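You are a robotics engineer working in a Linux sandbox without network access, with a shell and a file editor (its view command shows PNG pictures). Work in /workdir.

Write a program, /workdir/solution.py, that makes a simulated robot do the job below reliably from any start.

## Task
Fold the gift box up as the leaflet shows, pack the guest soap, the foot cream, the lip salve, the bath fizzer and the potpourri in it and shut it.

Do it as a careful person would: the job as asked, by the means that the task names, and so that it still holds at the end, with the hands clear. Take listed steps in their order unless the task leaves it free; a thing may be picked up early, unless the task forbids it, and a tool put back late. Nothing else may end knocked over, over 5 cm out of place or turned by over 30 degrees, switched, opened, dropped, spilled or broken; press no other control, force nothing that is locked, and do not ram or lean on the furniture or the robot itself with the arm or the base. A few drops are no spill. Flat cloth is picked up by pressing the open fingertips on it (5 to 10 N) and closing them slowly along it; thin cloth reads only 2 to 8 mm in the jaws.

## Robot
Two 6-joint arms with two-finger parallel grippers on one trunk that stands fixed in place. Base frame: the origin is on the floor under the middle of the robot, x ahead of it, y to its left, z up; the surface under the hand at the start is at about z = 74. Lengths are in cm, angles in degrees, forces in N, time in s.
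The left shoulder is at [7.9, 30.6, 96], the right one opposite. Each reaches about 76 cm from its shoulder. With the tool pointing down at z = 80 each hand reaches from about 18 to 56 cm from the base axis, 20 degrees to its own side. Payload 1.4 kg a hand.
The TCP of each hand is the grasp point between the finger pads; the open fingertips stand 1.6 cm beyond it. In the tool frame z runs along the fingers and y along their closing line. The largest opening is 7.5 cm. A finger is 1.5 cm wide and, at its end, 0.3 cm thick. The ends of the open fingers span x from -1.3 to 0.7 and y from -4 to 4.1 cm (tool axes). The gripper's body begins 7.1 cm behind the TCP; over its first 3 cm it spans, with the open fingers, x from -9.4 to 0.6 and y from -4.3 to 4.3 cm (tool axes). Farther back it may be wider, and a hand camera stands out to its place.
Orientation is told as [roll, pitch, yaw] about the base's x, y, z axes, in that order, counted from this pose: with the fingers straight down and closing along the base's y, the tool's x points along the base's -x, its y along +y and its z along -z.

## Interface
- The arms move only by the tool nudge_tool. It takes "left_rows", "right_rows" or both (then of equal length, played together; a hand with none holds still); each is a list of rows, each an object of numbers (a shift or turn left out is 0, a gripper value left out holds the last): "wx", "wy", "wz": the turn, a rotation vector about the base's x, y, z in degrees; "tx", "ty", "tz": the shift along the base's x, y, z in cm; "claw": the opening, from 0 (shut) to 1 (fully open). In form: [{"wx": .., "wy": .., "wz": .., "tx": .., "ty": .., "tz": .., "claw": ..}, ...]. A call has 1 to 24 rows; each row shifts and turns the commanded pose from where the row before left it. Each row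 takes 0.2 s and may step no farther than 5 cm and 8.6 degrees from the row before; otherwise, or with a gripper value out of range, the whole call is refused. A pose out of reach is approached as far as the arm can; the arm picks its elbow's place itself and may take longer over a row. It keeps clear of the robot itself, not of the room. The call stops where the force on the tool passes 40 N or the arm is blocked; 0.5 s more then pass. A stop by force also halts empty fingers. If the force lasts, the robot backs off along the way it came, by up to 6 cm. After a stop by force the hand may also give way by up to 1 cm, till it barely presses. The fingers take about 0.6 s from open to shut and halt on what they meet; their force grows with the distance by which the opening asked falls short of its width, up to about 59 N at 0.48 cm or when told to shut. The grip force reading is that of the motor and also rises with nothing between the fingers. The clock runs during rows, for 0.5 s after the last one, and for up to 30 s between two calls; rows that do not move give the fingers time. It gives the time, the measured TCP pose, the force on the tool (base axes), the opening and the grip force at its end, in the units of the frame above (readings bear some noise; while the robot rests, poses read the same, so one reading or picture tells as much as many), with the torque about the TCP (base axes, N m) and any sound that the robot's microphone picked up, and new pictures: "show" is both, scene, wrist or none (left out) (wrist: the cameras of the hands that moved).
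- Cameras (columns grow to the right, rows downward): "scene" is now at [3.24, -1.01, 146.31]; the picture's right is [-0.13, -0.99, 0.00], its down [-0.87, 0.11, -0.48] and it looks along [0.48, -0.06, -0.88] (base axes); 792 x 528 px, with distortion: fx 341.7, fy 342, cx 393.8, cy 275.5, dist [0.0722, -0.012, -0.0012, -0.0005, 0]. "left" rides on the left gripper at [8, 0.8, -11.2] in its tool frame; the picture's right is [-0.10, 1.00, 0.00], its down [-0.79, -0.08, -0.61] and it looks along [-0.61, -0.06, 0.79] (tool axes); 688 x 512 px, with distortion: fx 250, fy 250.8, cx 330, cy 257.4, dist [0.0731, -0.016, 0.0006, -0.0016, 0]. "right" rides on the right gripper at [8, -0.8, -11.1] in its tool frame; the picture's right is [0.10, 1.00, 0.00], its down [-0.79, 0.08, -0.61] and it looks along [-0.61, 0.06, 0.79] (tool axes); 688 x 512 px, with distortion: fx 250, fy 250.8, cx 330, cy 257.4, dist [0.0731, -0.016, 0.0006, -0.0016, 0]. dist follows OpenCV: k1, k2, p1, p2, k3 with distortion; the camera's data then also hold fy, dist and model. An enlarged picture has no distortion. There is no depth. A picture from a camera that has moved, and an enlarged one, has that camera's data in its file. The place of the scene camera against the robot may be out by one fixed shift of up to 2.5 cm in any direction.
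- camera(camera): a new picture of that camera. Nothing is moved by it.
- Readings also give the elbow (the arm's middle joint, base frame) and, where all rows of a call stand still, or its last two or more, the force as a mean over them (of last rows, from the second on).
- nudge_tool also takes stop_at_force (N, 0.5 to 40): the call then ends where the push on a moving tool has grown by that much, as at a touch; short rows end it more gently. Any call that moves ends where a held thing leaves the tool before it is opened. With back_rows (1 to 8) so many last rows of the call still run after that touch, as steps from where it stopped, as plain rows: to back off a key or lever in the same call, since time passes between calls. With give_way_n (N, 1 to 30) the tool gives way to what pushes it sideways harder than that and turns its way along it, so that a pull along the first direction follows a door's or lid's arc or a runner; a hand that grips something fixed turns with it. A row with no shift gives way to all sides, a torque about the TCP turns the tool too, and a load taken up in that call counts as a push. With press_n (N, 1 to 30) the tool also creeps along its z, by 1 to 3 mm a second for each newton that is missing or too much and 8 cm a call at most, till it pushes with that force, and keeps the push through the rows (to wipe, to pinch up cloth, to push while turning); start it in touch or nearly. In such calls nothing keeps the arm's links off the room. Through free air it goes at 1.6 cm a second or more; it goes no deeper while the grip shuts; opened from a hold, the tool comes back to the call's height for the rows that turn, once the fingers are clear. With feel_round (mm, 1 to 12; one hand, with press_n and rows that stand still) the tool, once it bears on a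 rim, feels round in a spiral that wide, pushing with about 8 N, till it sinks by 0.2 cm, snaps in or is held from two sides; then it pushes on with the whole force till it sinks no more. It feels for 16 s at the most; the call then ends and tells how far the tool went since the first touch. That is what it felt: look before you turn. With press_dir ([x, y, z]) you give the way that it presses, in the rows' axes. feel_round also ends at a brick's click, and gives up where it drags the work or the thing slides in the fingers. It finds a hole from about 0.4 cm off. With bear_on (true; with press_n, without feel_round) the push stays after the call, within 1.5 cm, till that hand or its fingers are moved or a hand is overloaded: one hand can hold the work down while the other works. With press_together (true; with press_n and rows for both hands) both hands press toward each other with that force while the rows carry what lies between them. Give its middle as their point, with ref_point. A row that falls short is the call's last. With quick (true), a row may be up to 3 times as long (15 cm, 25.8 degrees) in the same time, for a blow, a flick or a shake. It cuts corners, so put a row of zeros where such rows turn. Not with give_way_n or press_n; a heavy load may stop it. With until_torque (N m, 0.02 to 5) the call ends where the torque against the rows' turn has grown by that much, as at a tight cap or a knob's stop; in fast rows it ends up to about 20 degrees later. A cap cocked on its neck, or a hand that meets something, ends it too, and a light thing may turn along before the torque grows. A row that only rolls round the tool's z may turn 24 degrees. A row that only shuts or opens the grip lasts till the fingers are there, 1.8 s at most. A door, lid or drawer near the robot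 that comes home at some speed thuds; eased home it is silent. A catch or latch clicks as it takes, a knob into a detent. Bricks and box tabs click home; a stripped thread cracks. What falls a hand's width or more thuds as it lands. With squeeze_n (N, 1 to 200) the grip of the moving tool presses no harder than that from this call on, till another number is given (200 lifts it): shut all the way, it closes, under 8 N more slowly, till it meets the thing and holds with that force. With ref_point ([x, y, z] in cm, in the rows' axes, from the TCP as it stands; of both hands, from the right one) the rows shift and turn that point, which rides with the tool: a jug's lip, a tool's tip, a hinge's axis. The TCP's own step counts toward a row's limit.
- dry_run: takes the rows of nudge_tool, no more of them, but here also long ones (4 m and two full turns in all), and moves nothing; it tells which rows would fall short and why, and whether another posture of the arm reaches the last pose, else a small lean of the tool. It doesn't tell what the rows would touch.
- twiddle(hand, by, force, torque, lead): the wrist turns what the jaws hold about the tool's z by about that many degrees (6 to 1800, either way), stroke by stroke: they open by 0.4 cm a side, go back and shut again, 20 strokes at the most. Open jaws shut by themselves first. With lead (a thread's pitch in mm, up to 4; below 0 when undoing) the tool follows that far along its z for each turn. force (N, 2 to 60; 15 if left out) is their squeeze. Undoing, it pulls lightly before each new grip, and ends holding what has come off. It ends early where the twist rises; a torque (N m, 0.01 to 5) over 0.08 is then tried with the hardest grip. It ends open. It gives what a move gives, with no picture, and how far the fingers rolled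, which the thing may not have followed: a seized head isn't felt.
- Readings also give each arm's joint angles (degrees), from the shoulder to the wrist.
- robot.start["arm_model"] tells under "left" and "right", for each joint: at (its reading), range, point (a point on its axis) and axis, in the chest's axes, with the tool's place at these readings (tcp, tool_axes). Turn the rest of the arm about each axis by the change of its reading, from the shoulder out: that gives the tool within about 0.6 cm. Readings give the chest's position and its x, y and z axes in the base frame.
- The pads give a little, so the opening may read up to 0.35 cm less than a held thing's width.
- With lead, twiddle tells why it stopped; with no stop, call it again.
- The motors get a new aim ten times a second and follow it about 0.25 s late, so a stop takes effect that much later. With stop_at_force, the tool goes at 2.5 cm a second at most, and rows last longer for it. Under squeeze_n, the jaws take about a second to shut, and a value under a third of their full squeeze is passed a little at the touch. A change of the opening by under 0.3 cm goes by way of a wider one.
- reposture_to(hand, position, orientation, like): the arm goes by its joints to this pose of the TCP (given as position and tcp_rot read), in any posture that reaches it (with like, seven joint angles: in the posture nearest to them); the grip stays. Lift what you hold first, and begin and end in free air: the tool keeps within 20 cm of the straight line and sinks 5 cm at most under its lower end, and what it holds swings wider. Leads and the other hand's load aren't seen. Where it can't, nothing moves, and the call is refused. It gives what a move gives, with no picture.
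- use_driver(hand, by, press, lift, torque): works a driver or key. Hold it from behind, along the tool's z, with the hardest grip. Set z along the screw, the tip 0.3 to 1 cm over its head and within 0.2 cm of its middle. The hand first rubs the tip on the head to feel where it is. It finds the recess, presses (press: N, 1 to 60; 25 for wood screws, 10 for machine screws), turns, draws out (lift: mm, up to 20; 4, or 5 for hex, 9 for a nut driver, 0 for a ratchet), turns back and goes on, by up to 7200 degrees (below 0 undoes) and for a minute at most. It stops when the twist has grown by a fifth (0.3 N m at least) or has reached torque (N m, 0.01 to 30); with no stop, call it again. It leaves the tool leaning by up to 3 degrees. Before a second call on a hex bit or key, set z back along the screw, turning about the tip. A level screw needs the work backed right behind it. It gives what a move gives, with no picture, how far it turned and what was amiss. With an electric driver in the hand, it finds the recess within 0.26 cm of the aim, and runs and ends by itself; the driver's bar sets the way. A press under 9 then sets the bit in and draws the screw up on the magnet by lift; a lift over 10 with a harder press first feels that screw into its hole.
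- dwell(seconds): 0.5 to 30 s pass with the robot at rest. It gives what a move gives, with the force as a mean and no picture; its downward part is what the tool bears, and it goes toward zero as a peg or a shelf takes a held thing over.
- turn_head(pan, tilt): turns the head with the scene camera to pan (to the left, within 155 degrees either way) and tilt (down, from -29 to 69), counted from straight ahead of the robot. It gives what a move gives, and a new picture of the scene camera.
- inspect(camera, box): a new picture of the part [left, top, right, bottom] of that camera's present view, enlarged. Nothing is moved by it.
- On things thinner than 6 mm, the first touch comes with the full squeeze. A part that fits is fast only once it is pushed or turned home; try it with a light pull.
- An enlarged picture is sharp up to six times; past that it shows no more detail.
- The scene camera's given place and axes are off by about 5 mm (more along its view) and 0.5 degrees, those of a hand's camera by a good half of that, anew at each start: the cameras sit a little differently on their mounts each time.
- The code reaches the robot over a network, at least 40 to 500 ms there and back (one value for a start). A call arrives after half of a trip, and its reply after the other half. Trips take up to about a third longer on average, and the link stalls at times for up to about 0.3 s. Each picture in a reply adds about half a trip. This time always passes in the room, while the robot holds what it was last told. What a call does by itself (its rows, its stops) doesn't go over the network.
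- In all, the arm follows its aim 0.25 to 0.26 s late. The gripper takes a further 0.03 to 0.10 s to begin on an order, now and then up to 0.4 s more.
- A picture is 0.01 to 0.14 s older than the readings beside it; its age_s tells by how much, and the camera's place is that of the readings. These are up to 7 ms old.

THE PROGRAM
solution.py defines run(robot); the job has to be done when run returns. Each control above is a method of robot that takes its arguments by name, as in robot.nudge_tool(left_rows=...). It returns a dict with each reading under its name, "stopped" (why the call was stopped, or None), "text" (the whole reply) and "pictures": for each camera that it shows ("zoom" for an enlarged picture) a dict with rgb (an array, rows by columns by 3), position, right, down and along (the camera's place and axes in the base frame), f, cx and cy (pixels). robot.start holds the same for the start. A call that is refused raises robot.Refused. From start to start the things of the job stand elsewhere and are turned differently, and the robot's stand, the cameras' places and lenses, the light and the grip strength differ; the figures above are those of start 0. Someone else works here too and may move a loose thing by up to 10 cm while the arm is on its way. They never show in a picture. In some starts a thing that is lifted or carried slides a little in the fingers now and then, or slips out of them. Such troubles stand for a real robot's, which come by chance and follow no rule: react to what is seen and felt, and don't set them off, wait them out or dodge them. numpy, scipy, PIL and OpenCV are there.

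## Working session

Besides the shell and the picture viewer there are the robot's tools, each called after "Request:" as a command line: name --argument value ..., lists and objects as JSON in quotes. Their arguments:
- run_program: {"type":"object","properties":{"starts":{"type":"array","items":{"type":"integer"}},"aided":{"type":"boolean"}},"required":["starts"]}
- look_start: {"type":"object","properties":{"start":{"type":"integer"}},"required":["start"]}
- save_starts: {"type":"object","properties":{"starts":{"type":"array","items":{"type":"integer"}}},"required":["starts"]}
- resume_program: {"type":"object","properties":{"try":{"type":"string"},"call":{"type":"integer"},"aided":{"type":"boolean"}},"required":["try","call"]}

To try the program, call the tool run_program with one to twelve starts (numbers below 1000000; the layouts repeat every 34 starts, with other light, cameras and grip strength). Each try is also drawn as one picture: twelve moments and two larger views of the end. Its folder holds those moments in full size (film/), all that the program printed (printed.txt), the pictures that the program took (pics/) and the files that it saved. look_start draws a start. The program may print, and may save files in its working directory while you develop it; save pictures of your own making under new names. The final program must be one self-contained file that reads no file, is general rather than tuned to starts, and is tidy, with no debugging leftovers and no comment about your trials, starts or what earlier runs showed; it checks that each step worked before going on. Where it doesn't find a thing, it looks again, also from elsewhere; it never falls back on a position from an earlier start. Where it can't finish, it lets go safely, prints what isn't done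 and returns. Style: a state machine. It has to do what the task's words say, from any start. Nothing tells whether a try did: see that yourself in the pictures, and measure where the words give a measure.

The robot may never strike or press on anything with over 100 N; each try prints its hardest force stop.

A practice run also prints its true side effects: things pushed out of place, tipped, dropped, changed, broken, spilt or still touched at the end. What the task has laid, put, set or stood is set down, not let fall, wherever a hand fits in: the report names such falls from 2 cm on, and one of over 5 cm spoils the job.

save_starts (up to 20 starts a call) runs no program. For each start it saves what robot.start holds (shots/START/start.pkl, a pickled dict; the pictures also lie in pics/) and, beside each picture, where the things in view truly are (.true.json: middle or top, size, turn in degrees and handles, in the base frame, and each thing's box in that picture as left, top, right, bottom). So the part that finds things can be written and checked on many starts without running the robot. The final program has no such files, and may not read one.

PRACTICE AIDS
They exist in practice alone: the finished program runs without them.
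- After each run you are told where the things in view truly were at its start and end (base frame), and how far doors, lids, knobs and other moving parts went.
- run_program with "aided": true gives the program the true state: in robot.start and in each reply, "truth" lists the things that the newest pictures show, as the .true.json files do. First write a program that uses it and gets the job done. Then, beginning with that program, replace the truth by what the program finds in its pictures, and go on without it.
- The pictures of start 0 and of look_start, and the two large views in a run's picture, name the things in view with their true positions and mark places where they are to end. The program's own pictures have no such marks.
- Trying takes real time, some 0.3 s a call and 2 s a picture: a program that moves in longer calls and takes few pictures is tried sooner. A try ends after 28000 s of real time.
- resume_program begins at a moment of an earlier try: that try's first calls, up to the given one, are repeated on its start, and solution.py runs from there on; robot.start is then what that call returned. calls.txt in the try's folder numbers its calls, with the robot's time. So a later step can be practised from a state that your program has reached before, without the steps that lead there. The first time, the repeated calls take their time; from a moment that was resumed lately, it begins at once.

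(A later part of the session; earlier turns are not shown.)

```bash
cd /workdir && ls && wc -l *.py
```

```text
__pycache__
bench.py
cl.sh
dev.py
folding.py
job.py
kin.py
last.sh
lg.sh
lid.sh
mk.sh
mock.py
mont.py
motion.py
old
packing.py
pics
runs
shots
sight.py
solution.py
start0
t.py
tp.py
vis.py
  115 bench.py
  121 dev.py
  266 folding.py
  322 job.py
    5 kin.py
   60 mock.py
   14 mont.py
  266 motion.py
  167 packing.py
  328 sight.py
    3 solution.py
   12 t.py
   10 tp.py
   12 vis.py
 1701 total
```

```bash
cd /workdir && cat motion.py
```

```text
"""Folds the gift box, packs it and shuts it. Lengths are in cm, angles in degrees, forces in N."""
import itertools

import cv2
import numpy as np
from scipy.ndimage import map_coordinates
from scipy.optimize import least_squares
from scipy.spatial.transform import Rotation

X, Y, UP = np.eye(3)
ZERO = np.zeros(3)
TOOL_DOWN = np.diag([-1., 1., -1.])
TIP = np.array([-0.3, 0., 1.6])
CAMERA = np.array([8.3, 0., -12.8])
OPEN = 7.5
TRUNK = 19.5
JOINTS = [0, 1, 3, 4, 5, 6]
JOINT_STIFFNESS = np.array([80., 80., 80., 10., 10., 10.])
JOINT_LAG = np.array([.23, .58, .54, .42, .42, .4])
JOINT_SAG = np.array([0., 0., .2, -.12, 0., 0.])
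ARM_ERRORS = np.array([.7, 1, 1, 2.5, 1.5, 2.5, 1.2, 1.2, 1.2, .5, .5, .3, .3, .3])


class Trouble(Exception):
    """A step did not go as planned."""


def unit(vector):
    return np.asarray(vector, float) / np.linalg.norm(vector)


def turn(vector):
    """Rotation matrix of a rotation vector."""
    return Rotation.from_rotvec(np.radians(vector)).as_matrix()


def turn_of(matrix):
    return np.degrees(Rotation.from_matrix(matrix).as_rotvec())


def cosd(angle):
    return np.cos(np.radians(angle))


def sind(angle):
    return np.sin(np.radians(angle))


def bearing(vector):
    return np.degrees(np.arctan2(vector[1], vector[0]))


def between(first, second, angle):
    """The first of two axes turned toward the second."""
    return first * cosd(angle) + second * sind(angle)


def grid(xs, ys, z):
    return np.array([(x, y, z) for x in xs for y in ys], float)


def tool_axes(along, camera_side):
    """Tool orientation with the fingers along one vector and the hand camera toward the other."""
    z = unit(along)
    x = unit(camera_side - z * (z @ camera_side))
    return np.column_stack([x, np.cross(z, x), z])


# ---------------------------------------------------------------- moving

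class Chain:
    """Kinematics of one arm, given by its joints' axes and its fingertips in one posture."""

    def __init__(self, q, points, axes, tip, R, limits):
        self.q, self.points, self.axes, self.tip, self.R, self.limits = q, points, axes, tip, R, limits
        self.cross = [np.cross(np.eye(3), axis) for axis in axes]
        self.root = points[0]

    def corrected(self, errors):
        """The chain with offsets of its six joints, a shift and a tilt of its root and a shift of its fingertips."""
        offsets, shift, tilt, tip_shift = np.split(errors, [6, 9, 11])
        tilt = turn([*tilt, 0])
        points = self.root + shift + (np.vstack([self.points, self.tip + self.R @ tip_shift]) - self.root) @ tilt.T
        return Chain(self.q - offsets, points[:6], self.axes @ tilt.T, points[6], tilt @ self.R, self.limits)

    def forward(self, q):
        """Fingertip, tool axes, and each joint's axis and place."""
        R, shift, axes, points = np.eye(3), ZERO, [], []
        for axis, point, K, angle in zip(self.axes, self.points, self.cross, np.radians(q - self.q)):
            axes.append(R @ axis)
            points.append(R @ point + shift)
            R = R @ (np.eye(3) + np.sin(angle) * K + (1 - np.cos(angle)) * K @ K)
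            shift = points[-1] - R @ point
        return R @ self.tip + shift, R @ self.R, np.array(axes), np.array(points)

    def inverse(self, tip, R, q):
        """Joint angles near q for a pose, and how far it is missed. The place counts for more than the turn."""
        low, high = self.limits + [[2], [-2]]
        q = np.clip(q, low, high)
        for _ in range(50):
            at, turned, axes, points = self.forward(q)
            error = np.r_[tip - at, 3 * np.radians(turn_of(R @ turned.T))]
            J = np.vstack([np.cross(axes, at - points).T, 3 * axes.T])
            for _ in range(2):
                step = np.degrees(np.linalg.solve(J.T @ J + .3 * np.eye(6), J.T @ error))
                J[:, ((q <= low) & (step < 0)) | ((q >= high) & (step > 0))] = 0
            if abs(step).max() < .02:
                break
            q = np.clip(q + step * min(1, 12 / abs(step).max()), low, high)
        return q, np.linalg.norm(error[:3]) + 4 * np.linalg.norm(error[3:])

    def posture(self, tip, R):
        """Like inverse, but from neutral postures."""
        return min((self.inverse(tip, R, np.array([bearing(tip - self.root), 30, 85, 50, 90, roll]))
                    for roll in (-60, 60)), key=lambda found: found[1])


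class Arm:
    """One arm: the pose wanted of its fingertips, the command that yields it, and its readings."""

    def __init__(self, start, name):
        model, chest = start['arm_model'][name], np.array(start['chest position'])
        self.name, self.side = name, 1 if name == 'left' else -1
        limits = np.array(model['range'], float)[JOINTS].T
        limits[0, 2] = 15
        R = Rotation.from_matrix(np.array(model['tool_axes']).T).as_matrix()
        self.told = self.chain = Chain(np.array(model['at'])[JOINTS], np.array(model['point'])[JOINTS] + chest,
                                       np.array([unit(axis) for axis in np.array(model['axis'])[JOINTS]]),
                                       model['tcp'] + chest + R @ TIP, R, limits)
        self.camera_shift = ZERO
        self.read(start)
        self.width = min(OPEN, self.opening)
        self.restart()

    def read(self, reply):
        self.told_R = Rotation.from_euler('xyz', reply[self.name + '_tcp_rot'], degrees=True).as_matrix() @ TOOL_DOWN
        self.told_tip = reply[self.name + '_position'] + self.told_R @ TIP
        self.seen_q = np.array(reply[self.name + '_joint angles'])[JOINTS]
        self.seen_tip, self.seen_R = self.chain.forward(self.seen_q)[:2]
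        self.opening = reply[self.name + '_grip_width']

    def restart(self):
        """Take the measured pose as both the wanted and the commanded one."""
        self.q, self.tip, self.R = self.seen_q, self.seen_tip, self.seen_R
        self.command = self.told_tip - self.told_R @ TIP, self.told_R
        self.force, self.heading = ZERO, np.zeros(6)

    def calibrate(self, views):
        """Fit the chain's errors to true poses (joint angles, fingertip, tool axes). Tells whether they agree."""
        def misses(errors):
            chain = self.told.corrected(errors)
            poses = [(chain.forward(q), tip, R) for q, tip, R in views]
            return np.ravel([np.r_[(pose[0] - tip) / .12, turn_of(pose[1] @ R.T) / .3] for pose, tip, R in poses])

        if len(views) < 4:
            return False
        errors = least_squares(lambda e: np.r_[misses(e), e / ARM_ERRORS], 0 * ARM_ERRORS, loss='soft_l1', f_scale=2, max_nfev=12).x
        self.chain = self.told.corrected(errors)
        self.tip, self.R = self.chain.forward(self.q)[:2]
        return np.median(abs(misses(errors))) < 2.5

    def outward(self, point):
        """The level direction from the shoulder to a point."""
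        return unit((point - self.chain.root) * [1, 1, 0])

    def reaches(self, tip, R):
        """Whether the hand gets there with some reach to spare, clear of the robot's trunk."""
        if (tip + R @ CAMERA)[0] < TRUNK + 1 or (tip - 14 * R[:, 2])[0] < TRUNK + 4:
            return False
        tip = tip + 1.5 * self.outward(tip)
        return np.linalg.norm((tip - 20 * R[:, 2] - self.chain.root)[:2]) < 56 and self.chain.posture(tip, R)[1] < .06

    def row(self, q, width, force):
        """The row that brings the soft joints to q while the fingertips exert this force."""
        self.heading = np.clip(self.heading + (q - self.q) / .3, -1, 1)
        self.q = q
        tip, _, axes, points = self.chain.forward(q)
        spring = np.degrees(np.cross(axes, tip - points) @ force / 100 / JOINT_STIFFNESS)
        aim = np.clip(q + spring + JOINT_LAG * self.heading - JOINT_SAG, *(self.told.limits + [[.7], [-.7]]))
        tip, R = self.told.forward(aim)[:2]
        shift, spin = tip - R @ TIP - self.command[0], turn_of(R @ self.command[1].T)
        share = 1 / max(1, np.linalg.norm(shift) / 4.9, np.linalg.norm(spin) / 8.5)
        self.command = self.command[0] + share * shift, turn(share * spin) @ self.command[1]
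        values = [*share * shift, *share * spin, np.clip(width / OPEN, 0, 1)]
        return dict(zip(('tx', 'ty', 'tz', 'wx', 'wy', 'wz', 'claw'), map(float, values)))


class Aim:
    """A way point of one hand. What is left out stays as it is."""

    def __init__(self, tip=None, R=None, width=None, force=None):
        self.values = tip, R, width, force

    def resolve(self, arm):
        now = arm.tip, arm.R, arm.width, arm.force
        return [old if new is None else np.array(new, float) for new, old in zip(self.values, now)]


STAY = Aim()


class Body:
    """Moves the two arms."""

    def __init__(self, robot):
        self.robot, self.reply, self.heard = robot, robot.start, ''
        self.arms = [Arm(robot.start, name) for name in ('left', 'right')]

    def move(self, paths, step=2., swing=7., **options):
        """Straight lines through the way points {arm: [Aim, ...]}, at most step cm and swing degrees a row."""
        rows = {arm: [] for arm in paths}
        for aims in itertools.zip_longest(*paths.values(), fillvalue=STAY):
            goals = {arm: aim.resolve(arm) for arm, aim in zip(paths, aims)}
            count = max(max(np.linalg.norm(tip - arm.tip) / step, np.linalg.norm(turn_of(R @ arm.R.T)) / swing,
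                            np.linalg.norm(force - arm.force) / 4, 1) for arm, (tip, R, _, force) in goals.items())
            count = int(np.ceil(count - 1e-6))
            for arm, (tip, R, width, force) in goals.items():
                spin = turn_of(R @ arm.R.T)
                for t in np.arange(1, count + 1) / count:
                    q = arm.chain.inverse(arm.tip + (tip - arm.tip) * t, turn(spin * t) @ arm.R, arm.q)[0]
                    rows[arm].append(arm.row(q, arm.width + (width - arm.width) * t, arm.force + (force - arm.force) * t))
                arm.tip, arm.R, arm.width, arm.force = tip, R, width, force
        self.send(rows, options)

    def travel(self, aims, **options):
        """Through free air by the joints, to {arm: Aim}, never lower than the lower end."""
        goals = {arm: aim.resolve(arm) for arm, aim in aims.items()}
        ends = {arm: arm.chain.posture(*goal[:2])[0] for arm, goal in goals.items()}
        count = 2
        for arm, end in ends.items():
            poses = [arm.chain.forward(q)[:2] for q in np.linspace(arm.q, end, 9)]
            for (a, A), (b, B) in zip(poses, poses[1:]):
                count = max(count, 8 * np.linalg.norm(b - a) / 3.8, 8 * np.linalg.norm(turn_of(B @ A.T)) / 7.5)
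        rows = {arm: [] for arm in aims}
        for arm, (tip, R, width, _) in goals.items():
            floor = min(arm.tip[2], tip[2])
            for q in np.linspace(arm.q, ends[arm], int(np.ceil(count)) + 1)[1:]:
                at, turned = arm.chain.forward(q)[:2]
                if at[2] < floor:
                    q = arm.chain.inverse(np.r_[at[:2], floor], turned, q)[0]
                rows[arm].append(arm.row(q, width, ZERO))
            arm.tip, arm.R, arm.width, arm.force = tip, R, width, ZERO
        self.send(rows, options)
        for arm in aims:
            if np.linalg.norm(arm.seen_tip - arm.chain.forward(arm.q)[0]) > 1.5 or abs(arm.seen_q - arm.q).max() > 4:
                arm.restart()
                self.move({arm: [Aim(*goals[arm][:2])]})

    def send(self, rows, options):
        for first in range(0, max(map(len, rows.values())), 24):
            part = {arm.name + '_rows': own[first:first + 24] for arm, own in rows.items()}
            self.hear(self.robot.nudge_tool(**part, **options))
            short = [text for key, text in self.reply.items() if 'out of reach' in key]
            if self.reply['stopped'] or short:
                for arm in rows:
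                    arm.restart()
                raise Trouble(self.reply['stopped'] or short[0])

    def wait(self, seconds):
        self.hear(self.robot.dwell(seconds=seconds))

    def hear(self, reply):
        self.reply = reply
        self.heard += reply.get('heard') or ''
        for arm in self.arms:
            arm.read(reply)
```

```bash
cd /workdir && cat sight.py
```

```text
from motion import *


# ---------------------------------------------------------------- the card

TABLE = 74.
CARD = .3
HALF_WIDTH, HALF_DEPTH, WALL, LID = 8.66, 9.17, 5.08, 17.32
SIDE_END, FRONT_END, FLAP_END = 13.8, 19.85, 35.75


class Panel:
    """One panel of the flat blank. Its outline starts and ends on its hinge; 'cut' lists the edges that are cut."""

    def __init__(self, parent, outline, cut, mirror=(1, 1)):
        self.parent = parent
        self.corners = np.c_[np.array(outline) * mirror, np.zeros(len(outline))]
        spans = np.roll(self.corners, -1, 0) - self.corners
        self.outward = np.array([unit(np.cross(span, UP)) for span in spans])
        self.outward *= np.sign(self.outward[0] @ (self.corners[0] - self.corners.mean(0)))
        self.bounds = (self.outward * self.corners).sum(1)
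        self.axis = np.cross(UP, self.outward[-1])
        marks = [(corner + span * t / np.linalg.norm(span), out, i in cut)
                 for i, (corner, span, out) in enumerate(zip(self.corners, spans, self.outward))
                 for t in np.arange(.4, np.linalg.norm(span) - .2, .6)]
        self.marks, self.mark_outward, self.mark_cut = map(np.array, zip(*marks))
        low, high = self.corners.min(0), self.corners.max(0)
        inside = grid(np.arange(low[0] + .8, high[0], 1.3), np.arange(low[1] + .8, high[1], 1.3), 0).reshape(-1, 3)
        self.surface = np.vstack([self.marks[::2], inside[(inside @ self.outward.T <= self.bounds).all(1)]])


def strip(half_width, start, end):
    return [(-half_width, start), (-half_width, end), (half_width, end), (half_width, start)]


PANELS = {'base': Panel(None, strip(8.66, -9.17, 9.17), ()),
          'front': Panel('base', strip(8.8, -9.17, -14.26), (0, 2)),
          'top': Panel('front', strip(8.45, -14.26, -14.94), (0, 2)),
          'inner': Panel('top', strip(8.4, -14.94, -19.85), (0, 1, 2)),
          'back': Panel('base', strip(8.8, 9.17, 14.25), (0, 2)),
          'lid': Panel('back', strip(8.2, 14.25, 31.57), ()),
          'flap': Panel('lid', [(-7.7, 31.57), (-6.6, 35.75), (6.6, 35.75), (7.7, 31.57)], (0, 1, 2))}
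for _place, _x in (('near', -1), ('far', 1)):
    PANELS[_place + ' side'] = Panel('base', [(8.66, -8.82), (13.8, -8.82), (13.8, 8.82), (8.66, 8.82)], (1,), (_x, 1))
    PANELS[_place + ' wing'] = Panel('lid', [(8.2, 15), (10.2, 15.9), (11.7, 17.5), (12.5, 19.6), (12.5, 29.1),
                                             (8.2, 30.7)], range(5), (_x, 1))
    for _end, _y in (('front', -1), ('back', 1)):
        PANELS[f'{_place} {_end} ear'] = Panel(_place + ' side', [(8.9, 8.82), (8.9, 14.65), (12.6, 14.65),
                                                                  (13.65, 12.8), (13.65, 8.82)], range(4), (_x, _y))


class Shape:
    """The card with its hinges at given angles, in the frame of its base."""

    def __init__(self, angles):
        self.poses = {'base': (np.eye(3), UP * CARD / 2)}
        for name, panel in list(PANELS.items())[1:]:
            R, shift = self.poses[panel.parent]
            bent = R @ turn(panel.axis * angles[name]) if angles.get(name) else R
            self.poses[name] = bent, shift + (R - bent) @ panel.corners[0]

    def first_hit(self, eye, points):
        """How far behind each point the line of sight first meets the card (below 0: before it)."""
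        rays, best = points - eye, np.full(len(points), np.inf)
        for name, panel in PANELS.items():
            R, shift = self.poses[name]
            start, along = (eye - shift) @ R, rays @ R
            t = (np.sign(start[2]) * CARD / 2 - start[2]) / (along[:, 2] + 1e-9)
            inside = ((start + t[:, None] * along) @ panel.outward.T <= panel.bounds + .1).all(1) & (t > 0)
            best[inside] = np.minimum(best, t)[inside]
        return (best - 1) * np.linalg.norm(rays, axis=1)

    def edges(self, names=PANELS):
        return np.concatenate([PANELS[name].marks @ self.poses[name][0].T + self.poses[name][1] for name in names])

    def surface(self):
        return np.concatenate([PANELS[name].surface @ R.T + shift for name, (R, shift) in self.poses.items()])

    def outline(self, eye, names=PANELS):
        """Points of these panels where the pink ends as seen from the eye, and the way across the edge at each."""
        outward = np.concatenate([PANELS[name].mark_outward @ self.poses[name][0].T for name in names])
        face = np.concatenate([np.tile(self.poses[name][0][:, 2], (len(PANELS[name].marks), 1)) for name in names])
        cut = np.concatenate([PANELS[name].mark_cut for name in names])
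        points = self.edges(names)
        view = (eye - points) / np.linalg.norm(eye - points, axis=1)[:, None]
        face *= np.sign((face * view).sum(1))[:, None]
        points += face * CARD / 2
        across = np.cross(np.cross(face, outward), view)
        across /= np.linalg.norm(across, axis=1)[:, None]
        free = np.isinf(self.first_hit(eye, points + .5 * across))
        seen = (self.first_hit(eye, points) > -.4) & (free | cut & ((outward * view).sum(1) > .5))
        return points[seen], across[seen]


class Frame:
    """Where the box stands: x across it, away from the robot, y toward its lid."""

    def __init__(self, x, y, yaw, hand):
        self.place, self.hand = np.array([x, y, yaw], float), hand
        self.centre = np.array([x, y, TABLE])
        self.axes = turn(UP * yaw) @ np.diag([1., hand, 1.])

    def moved(self, change):
        return Frame(*(self.place + change), self.hand)

    def at(self, points):
        return self.centre + np.asarray(points, float) @ self.axes.T

    def local(self, points):
        return (points - self.centre) @ self.axes

    def aim(self, tip=None, along=None, camera=None, width=None, force=None):
        return Aim(None if tip is None else self.at(tip),
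                   None if along is None else tool_axes(self.axes @ along, self.axes @ camera),
                   width, None if force is None else self.axes @ force)


# ---------------------------------------------------------------- seeing

class Picture:
    """One picture with its colour maps and its camera, which is turned by R and shifted."""

    def __init__(self, data, R, shift):
        self.eye = R @ data['position'] + shift
        self.axes = np.array([data['right'], data['down'], data['along']]) @ R.T
        self.K = np.array([[data['f'], 0, data['cx']], [0, data.get('fy', data['f']), data['cy']], [0, 0, 1.]])
        self.dist = np.array(data.get('dist', np.zeros(5)), float)
        red, green, blue = cv2.GaussianBlur(data['rgb'].astype(np.float32), (0, 0), 1).transpose(2, 0, 1)
        self.light = (red + green + blue) / 3
        self.red, self.blue = (red - green) / (red + green + 20), (blue - green) / (blue + green + 20)
        glare = 1 + 2.5 * np.clip((red - 246) / 6, 0, 1) * np.clip((self.blue + .035) / .015, 0, 1)
        self.pink = np.clip((self.red * glare + np.minimum(0, self.blue + .05) - np.maximum(0, self.blue - .08)) / .14, 0, 1)

    def pixel(self, points):
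        x, y, z = np.moveaxis((points - self.eye) @ self.axes.T, -1, 0)
        x, y = x / np.maximum(z, .1), y / np.maximum(z, .1)
        r = np.minimum(x * x + y * y, 3.5)
        k1, k2, p1, p2, k3 = self.dist
        s = 1 + r * (k1 + r * (k2 + r * k3)) + 2 * p1 * y + 2 * p2 * x
        return np.stack([x * s + p2 * r, y * s + p1 * r], -1) * np.diag(self.K)[:2] + self.K[:2, 2]

    def blobs(self, mask, z):
        """The outlines of the patches in a mask, laid on the level z, the largest first."""
        mask = cv2.morphologyEx(mask.astype(np.uint8), cv2.MORPH_OPEN, np.ones((3, 3)))
        outlines = []
        for contour in cv2.findContours(mask, cv2.RETR_EXTERNAL, cv2.CHAIN_APPROX_NONE)[0]:
            flat = cv2.undistortPoints(contour.astype(float), self.K, self.dist)[:, 0]
            rays = np.c_[flat, np.ones(len(flat))] @ self.axes
            if rays[:, 2].max() < -.1:
                outlines.append((self.eye + rays * (z - self.eye[2]) / rays[:, 2:])[:, :2].astype(np.float32))
        return sorted(outlines, key=cv2.contourArea, reverse=True)

    def sample(self, image, points):
        return map_coordinates(image, np.moveaxis(self.pixel(points), -1, 0)[::-1], order=1, cval=np.nan)

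    def contrast(self, points, across, gap=.15):
        """How much pinker it is inside the edge than outside."""
        return np.nan_to_num(self.sample(self.pink, points - gap * across) - self.sample(self.pink, points + gap * across))

    def snap(self, points, across, reach):
        """For each point the nearest end of the pink in the picture: its pixel, direction and whether there is one."""
        steps = np.linspace(-reach, reach, 2 * int(reach / .05) + 1)
        drop = self.contrast(points[:, None] + steps[:, None] * across[:, None], across[:, None], .12)
        best = np.argmax(np.minimum(drop, .4) + .3 * drop - .12 * abs(steps) / reach, 1)
        near = np.maximum(drop, 0) ** 2 * (abs(steps - steps[best, None]) < .2)
        edge = points + across * (near @ steps / (near.sum(1) + 1e-9))[:, None]
        normal = (self.pixel(edge + .1 * across) - self.pixel(edge)) / .1
        found = drop[np.arange(len(best)), best] > .22
        return self.pixel(edge), normal / (normal ** 2).sum(1)[:, None], found

    def fit(self, place, values, points, across, reaches):
        """Adjust the values so that place(values, points) lies on the edges. Gives them and the share that fits."""
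        for reach in reaches:
            at = place(values, points)
            pixel, normal, found = self.snap(at, place(values, points + across) - at, reach)
            result = least_squares(lambda v: ((self.pixel(place(v, points)) - pixel) * normal).sum(1) * found,
                                   values, loss='cauchy', f_scale=reach / 6, max_nfev=15)
            values = result.x
        return values, np.mean(found & (abs(result.fun) < .2))

    def match(self, points, across, gap):
        """How well an outline (the last axis but one) lies on the edges, to within about the gap."""
        return (np.minimum(self.contrast(points, across, gap), .7) - .12).sum(-1)

    def search(self, frame, shape, shifts, turns, gap, names=PANELS):
        """The best of the shifted and turned places of the card, and its score."""
        points, across = (part[::3] for part in shape.outline(frame.local(self.eye), names))
        shifts = grid(shifts, shifts, 0)
        found = []
        for yaw in turns:
            turned = frame.moved([0, 0, yaw])
            scores = self.match(turned.at(points) + shifts[:, None], across @ turned.axes.T, gap)
            found.append((turned.moved(shifts[scores.argmax()]), scores.max()))
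        return max(found, key=lambda pair: pair[1])

    def locate(self, frame, shape, reaches, names=PANELS):
        """The place of the card near the given one, and the share of its outline that fits."""
        change, share = self.fit(lambda v, points: frame.moved(v).at(points), np.zeros(3),
                                 *shape.outline(frame.local(self.eye), names), reaches)
        return frame.moved(change), share

    def misfit(self, points, across, pivot, reaches):
        """The shift and the turn about the pivot by which the camera is off, going by edges whose place is known."""
        return self.fit(lambda v, at: (at - pivot - v[:3]) @ turn(v[3:]) + pivot, np.zeros(6), points, across, reaches)

    def best_angles(self, frame, choices, names, gap):
        """Of several sets of hinge angles, the one with which these panels look most like the picture."""
        def score(angles):
            points, across = Shape(angles).outline(frame.local(self.eye), names)
            return self.match(frame.at(points), across @ frame.axes.T, gap)
        return max(choices, key=score)

    def table_edge(self):
        """How far ahead of the robot the table begins."""
        xs, ys = np.arange(16, 42, .25), np.arange(-44, 45, 1.)
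        points = grid(xs, ys, TABLE).reshape(len(xs), -1, 3)
        pale = np.median(np.nan_to_num(self.sample(self.light * (1 + self.blue - self.red), points)), 1)
        return xs[5 + np.argmax(pale[8:] / (pale[:-8] + 5))]


class Item:
    """One of the things to pack: its size, its colour and its spot in the box."""

    def __init__(self, name, size, red, blue, spot, lengthwise=None, top_only=False):
        self.name, self.size, self.red, self.blue = name, np.array(size), red, blue
        self.spot, self.lengthwise, self.top_only = np.array([*spot, CARD]), lengthwise, top_only
        self.round = size[0] == size[1]
        self.centre, self.yaw = None, 0

    def find(self, picture, floor=TABLE, near=None):
        """Take its place and turn from the picture. Tells whether it is seen there."""
        length, width, height = self.size
        mask = ((picture.red > self.red[0]) & (picture.red < self.red[1]) & (picture.blue > self.blue[0])
                & (picture.blue < self.blue[1]) & (picture.light > 25))
        level = floor + height * (1 if self.top_only else .5)
        angles, yaws = np.arange(0, 180, 7.5), np.arange(0, 180, 1.5)
        ways, off = np.array([cosd(angles), sind(angles)]), angles - yaws[:, None]
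        widths = np.full(off.shape, width) if self.round else length * abs(cosd(off)) + width * abs(sind(off))
        found = []
        for outline in picture.blobs(mask, level)[:25]:
            low, high = (outline @ ways).min(0), (outline @ ways).max(0)
            centre = np.r_[np.linalg.lstsq(ways.T, (low + high) / 2, rcond=None)[0], floor]
            flank = abs((centre - picture.eye)[:2] @ ways) * height / (picture.eye[2] - level)
            errors = high - low + .5 - widths - (0 if self.top_only else flank)
            best = errors.std(1).argmin()
            error = errors[best].std() + abs(errors[best].mean()) / 2
            if error < .8 and 18 < centre[0] < 85 and (near is None or np.linalg.norm(centre - near) < 14):
                found.append((error, yaws[best], centre))
        if found:
            _, self.yaw, self.centre = min(found, key=lambda entry: entry[0])
        return bool(found)

    def rim(self):
        """Points round its foot."""
        ring = np.array([between(X, Y, angle) for angle in range(0, 360, 15)])
        if not self.round:
            ring /= abs(ring).max(1)[:, None]
        return self.centre + ring * self.size / 2 @ turn(UP * self.yaw).T


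class Eyes:
    """Takes pictures, with the cameras put where they have been found to be."""

    def __init__(self, body):
        self.body, self.robot = body, body.robot
        self.correction = np.eye(3), ZERO
        self.ahead = None

    def wide(self, pan=0):
        picture = Picture(self.robot.turn_head(pan=pan, tilt=60)['pictures']['scene'], *self.correction)
        if pan:
            self.robot.turn_head(pan=0, tilt=60)
        else:
            self.ahead = picture
        return picture

    def close(self, points, margin=28):
        """An enlarged picture of the part of the scene that holds these points."""
        pixels, size = self.ahead.pixel(points), self.ahead.light.shape[::-1]
        box = [int(v) for corner in (pixels.min(0) - margin, pixels.max(0) + margin) for v in np.clip(corner, 0, size)]
        return Picture(self.robot.inspect(camera='scene', box=box)['pictures']['zoom'], *self.correction)

    def hand(self, arm):
        self.body.move({arm: [STAY]}, show='wrist')
        R = arm.seen_R @ arm.told_R.T
        shift = arm.seen_tip + arm.seen_R @ arm.camera_shift - R @ arm.told_tip
        return Picture(self.body.reply['pictures'][arm.name], R, shift)

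    def hand_pose(self, arm, frame):
        """Joint angles, and the fingertip and tool axes as the hand camera's view of the flat blank shows them."""
        picture = self.hand(arm)
        points, across = Shape({}).outline(frame.local(picture.eye))
        points, across = frame.at(points), across @ frame.axes.T
        lit = picture.sample(picture.light, points) > .45 * np.percentile(picture.light, 60)
        if lit.sum() < 60:
            return None
        off, share = picture.misfit(points[lit], across[lit], arm.seen_tip, (4, 3, 2, 1, .5, .3))
        return (arm.seen_q, arm.seen_tip + off[:3], turn(off[3:]) @ arm.seen_R) if share > .5 else None

    def level(self, frame):
        """Correct the scene camera so that the flat blank lies on the table. Gives the share of it that fits."""
        flat = Shape({})
        picture = self.close(frame.at(flat.edges()))
        points, across = flat.outline(frame.local(picture.eye))
        off, share = picture.misfit(frame.at(points), across @ frame.axes.T, frame.centre, (2, 1, .5, .3))
        tilt = turn(off[3:] * [1, 1, 0])
        eye = picture.eye + UP * (off[:3] + turn(off[3:]) @ (picture.eye - frame.centre) + frame.centre - picture.eye)
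        self.correction = tilt @ self.correction[0], tilt @ (self.correction[1] - picture.eye) + eye
        return share

    def find_fingertips(self, arm):
        """Correct a hand camera's place by where it sees its own open fingertips."""
        picture = self.hand(arm)
        xs, corners = np.arange(2.2, -1.5, -.03), []
        for ys in (np.arange(-5.2, -2.8, .03), np.arange(2.8, 5.2, .03)):
            points = grid(xs, ys, 0).reshape(len(xs), -1, 3)
            light = picture.sample(picture.light, arm.seen_tip + points @ arm.seen_R.T)
            dark = (light < np.percentile(light, [4, 65]).mean()).astype(np.uint8)
            labels = cv2.connectedComponents(dark)[1]
            finger = points[labels == np.bincount(labels[-1], dark[-1]).argmax()]
            end = np.sort(finger[:, 0])[-min(8, len(finger))]
            corners.append([end, finger[finger[:, 0] > end - .45, 1].mean(), 0])
        eye = (picture.eye - arm.seen_tip) @ arm.seen_R
        shift = .95 * X - eye - (np.mean(corners, 0) - eye) * 8 / (corners[1][1] - corners[0][1])
        sound = abs(corners[0][0] - corners[1][0]) < .25 and np.linalg.norm(shift) < 1.3
        if sound:
            arm.camera_shift = arm.camera_shift + shift
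        return sound
```

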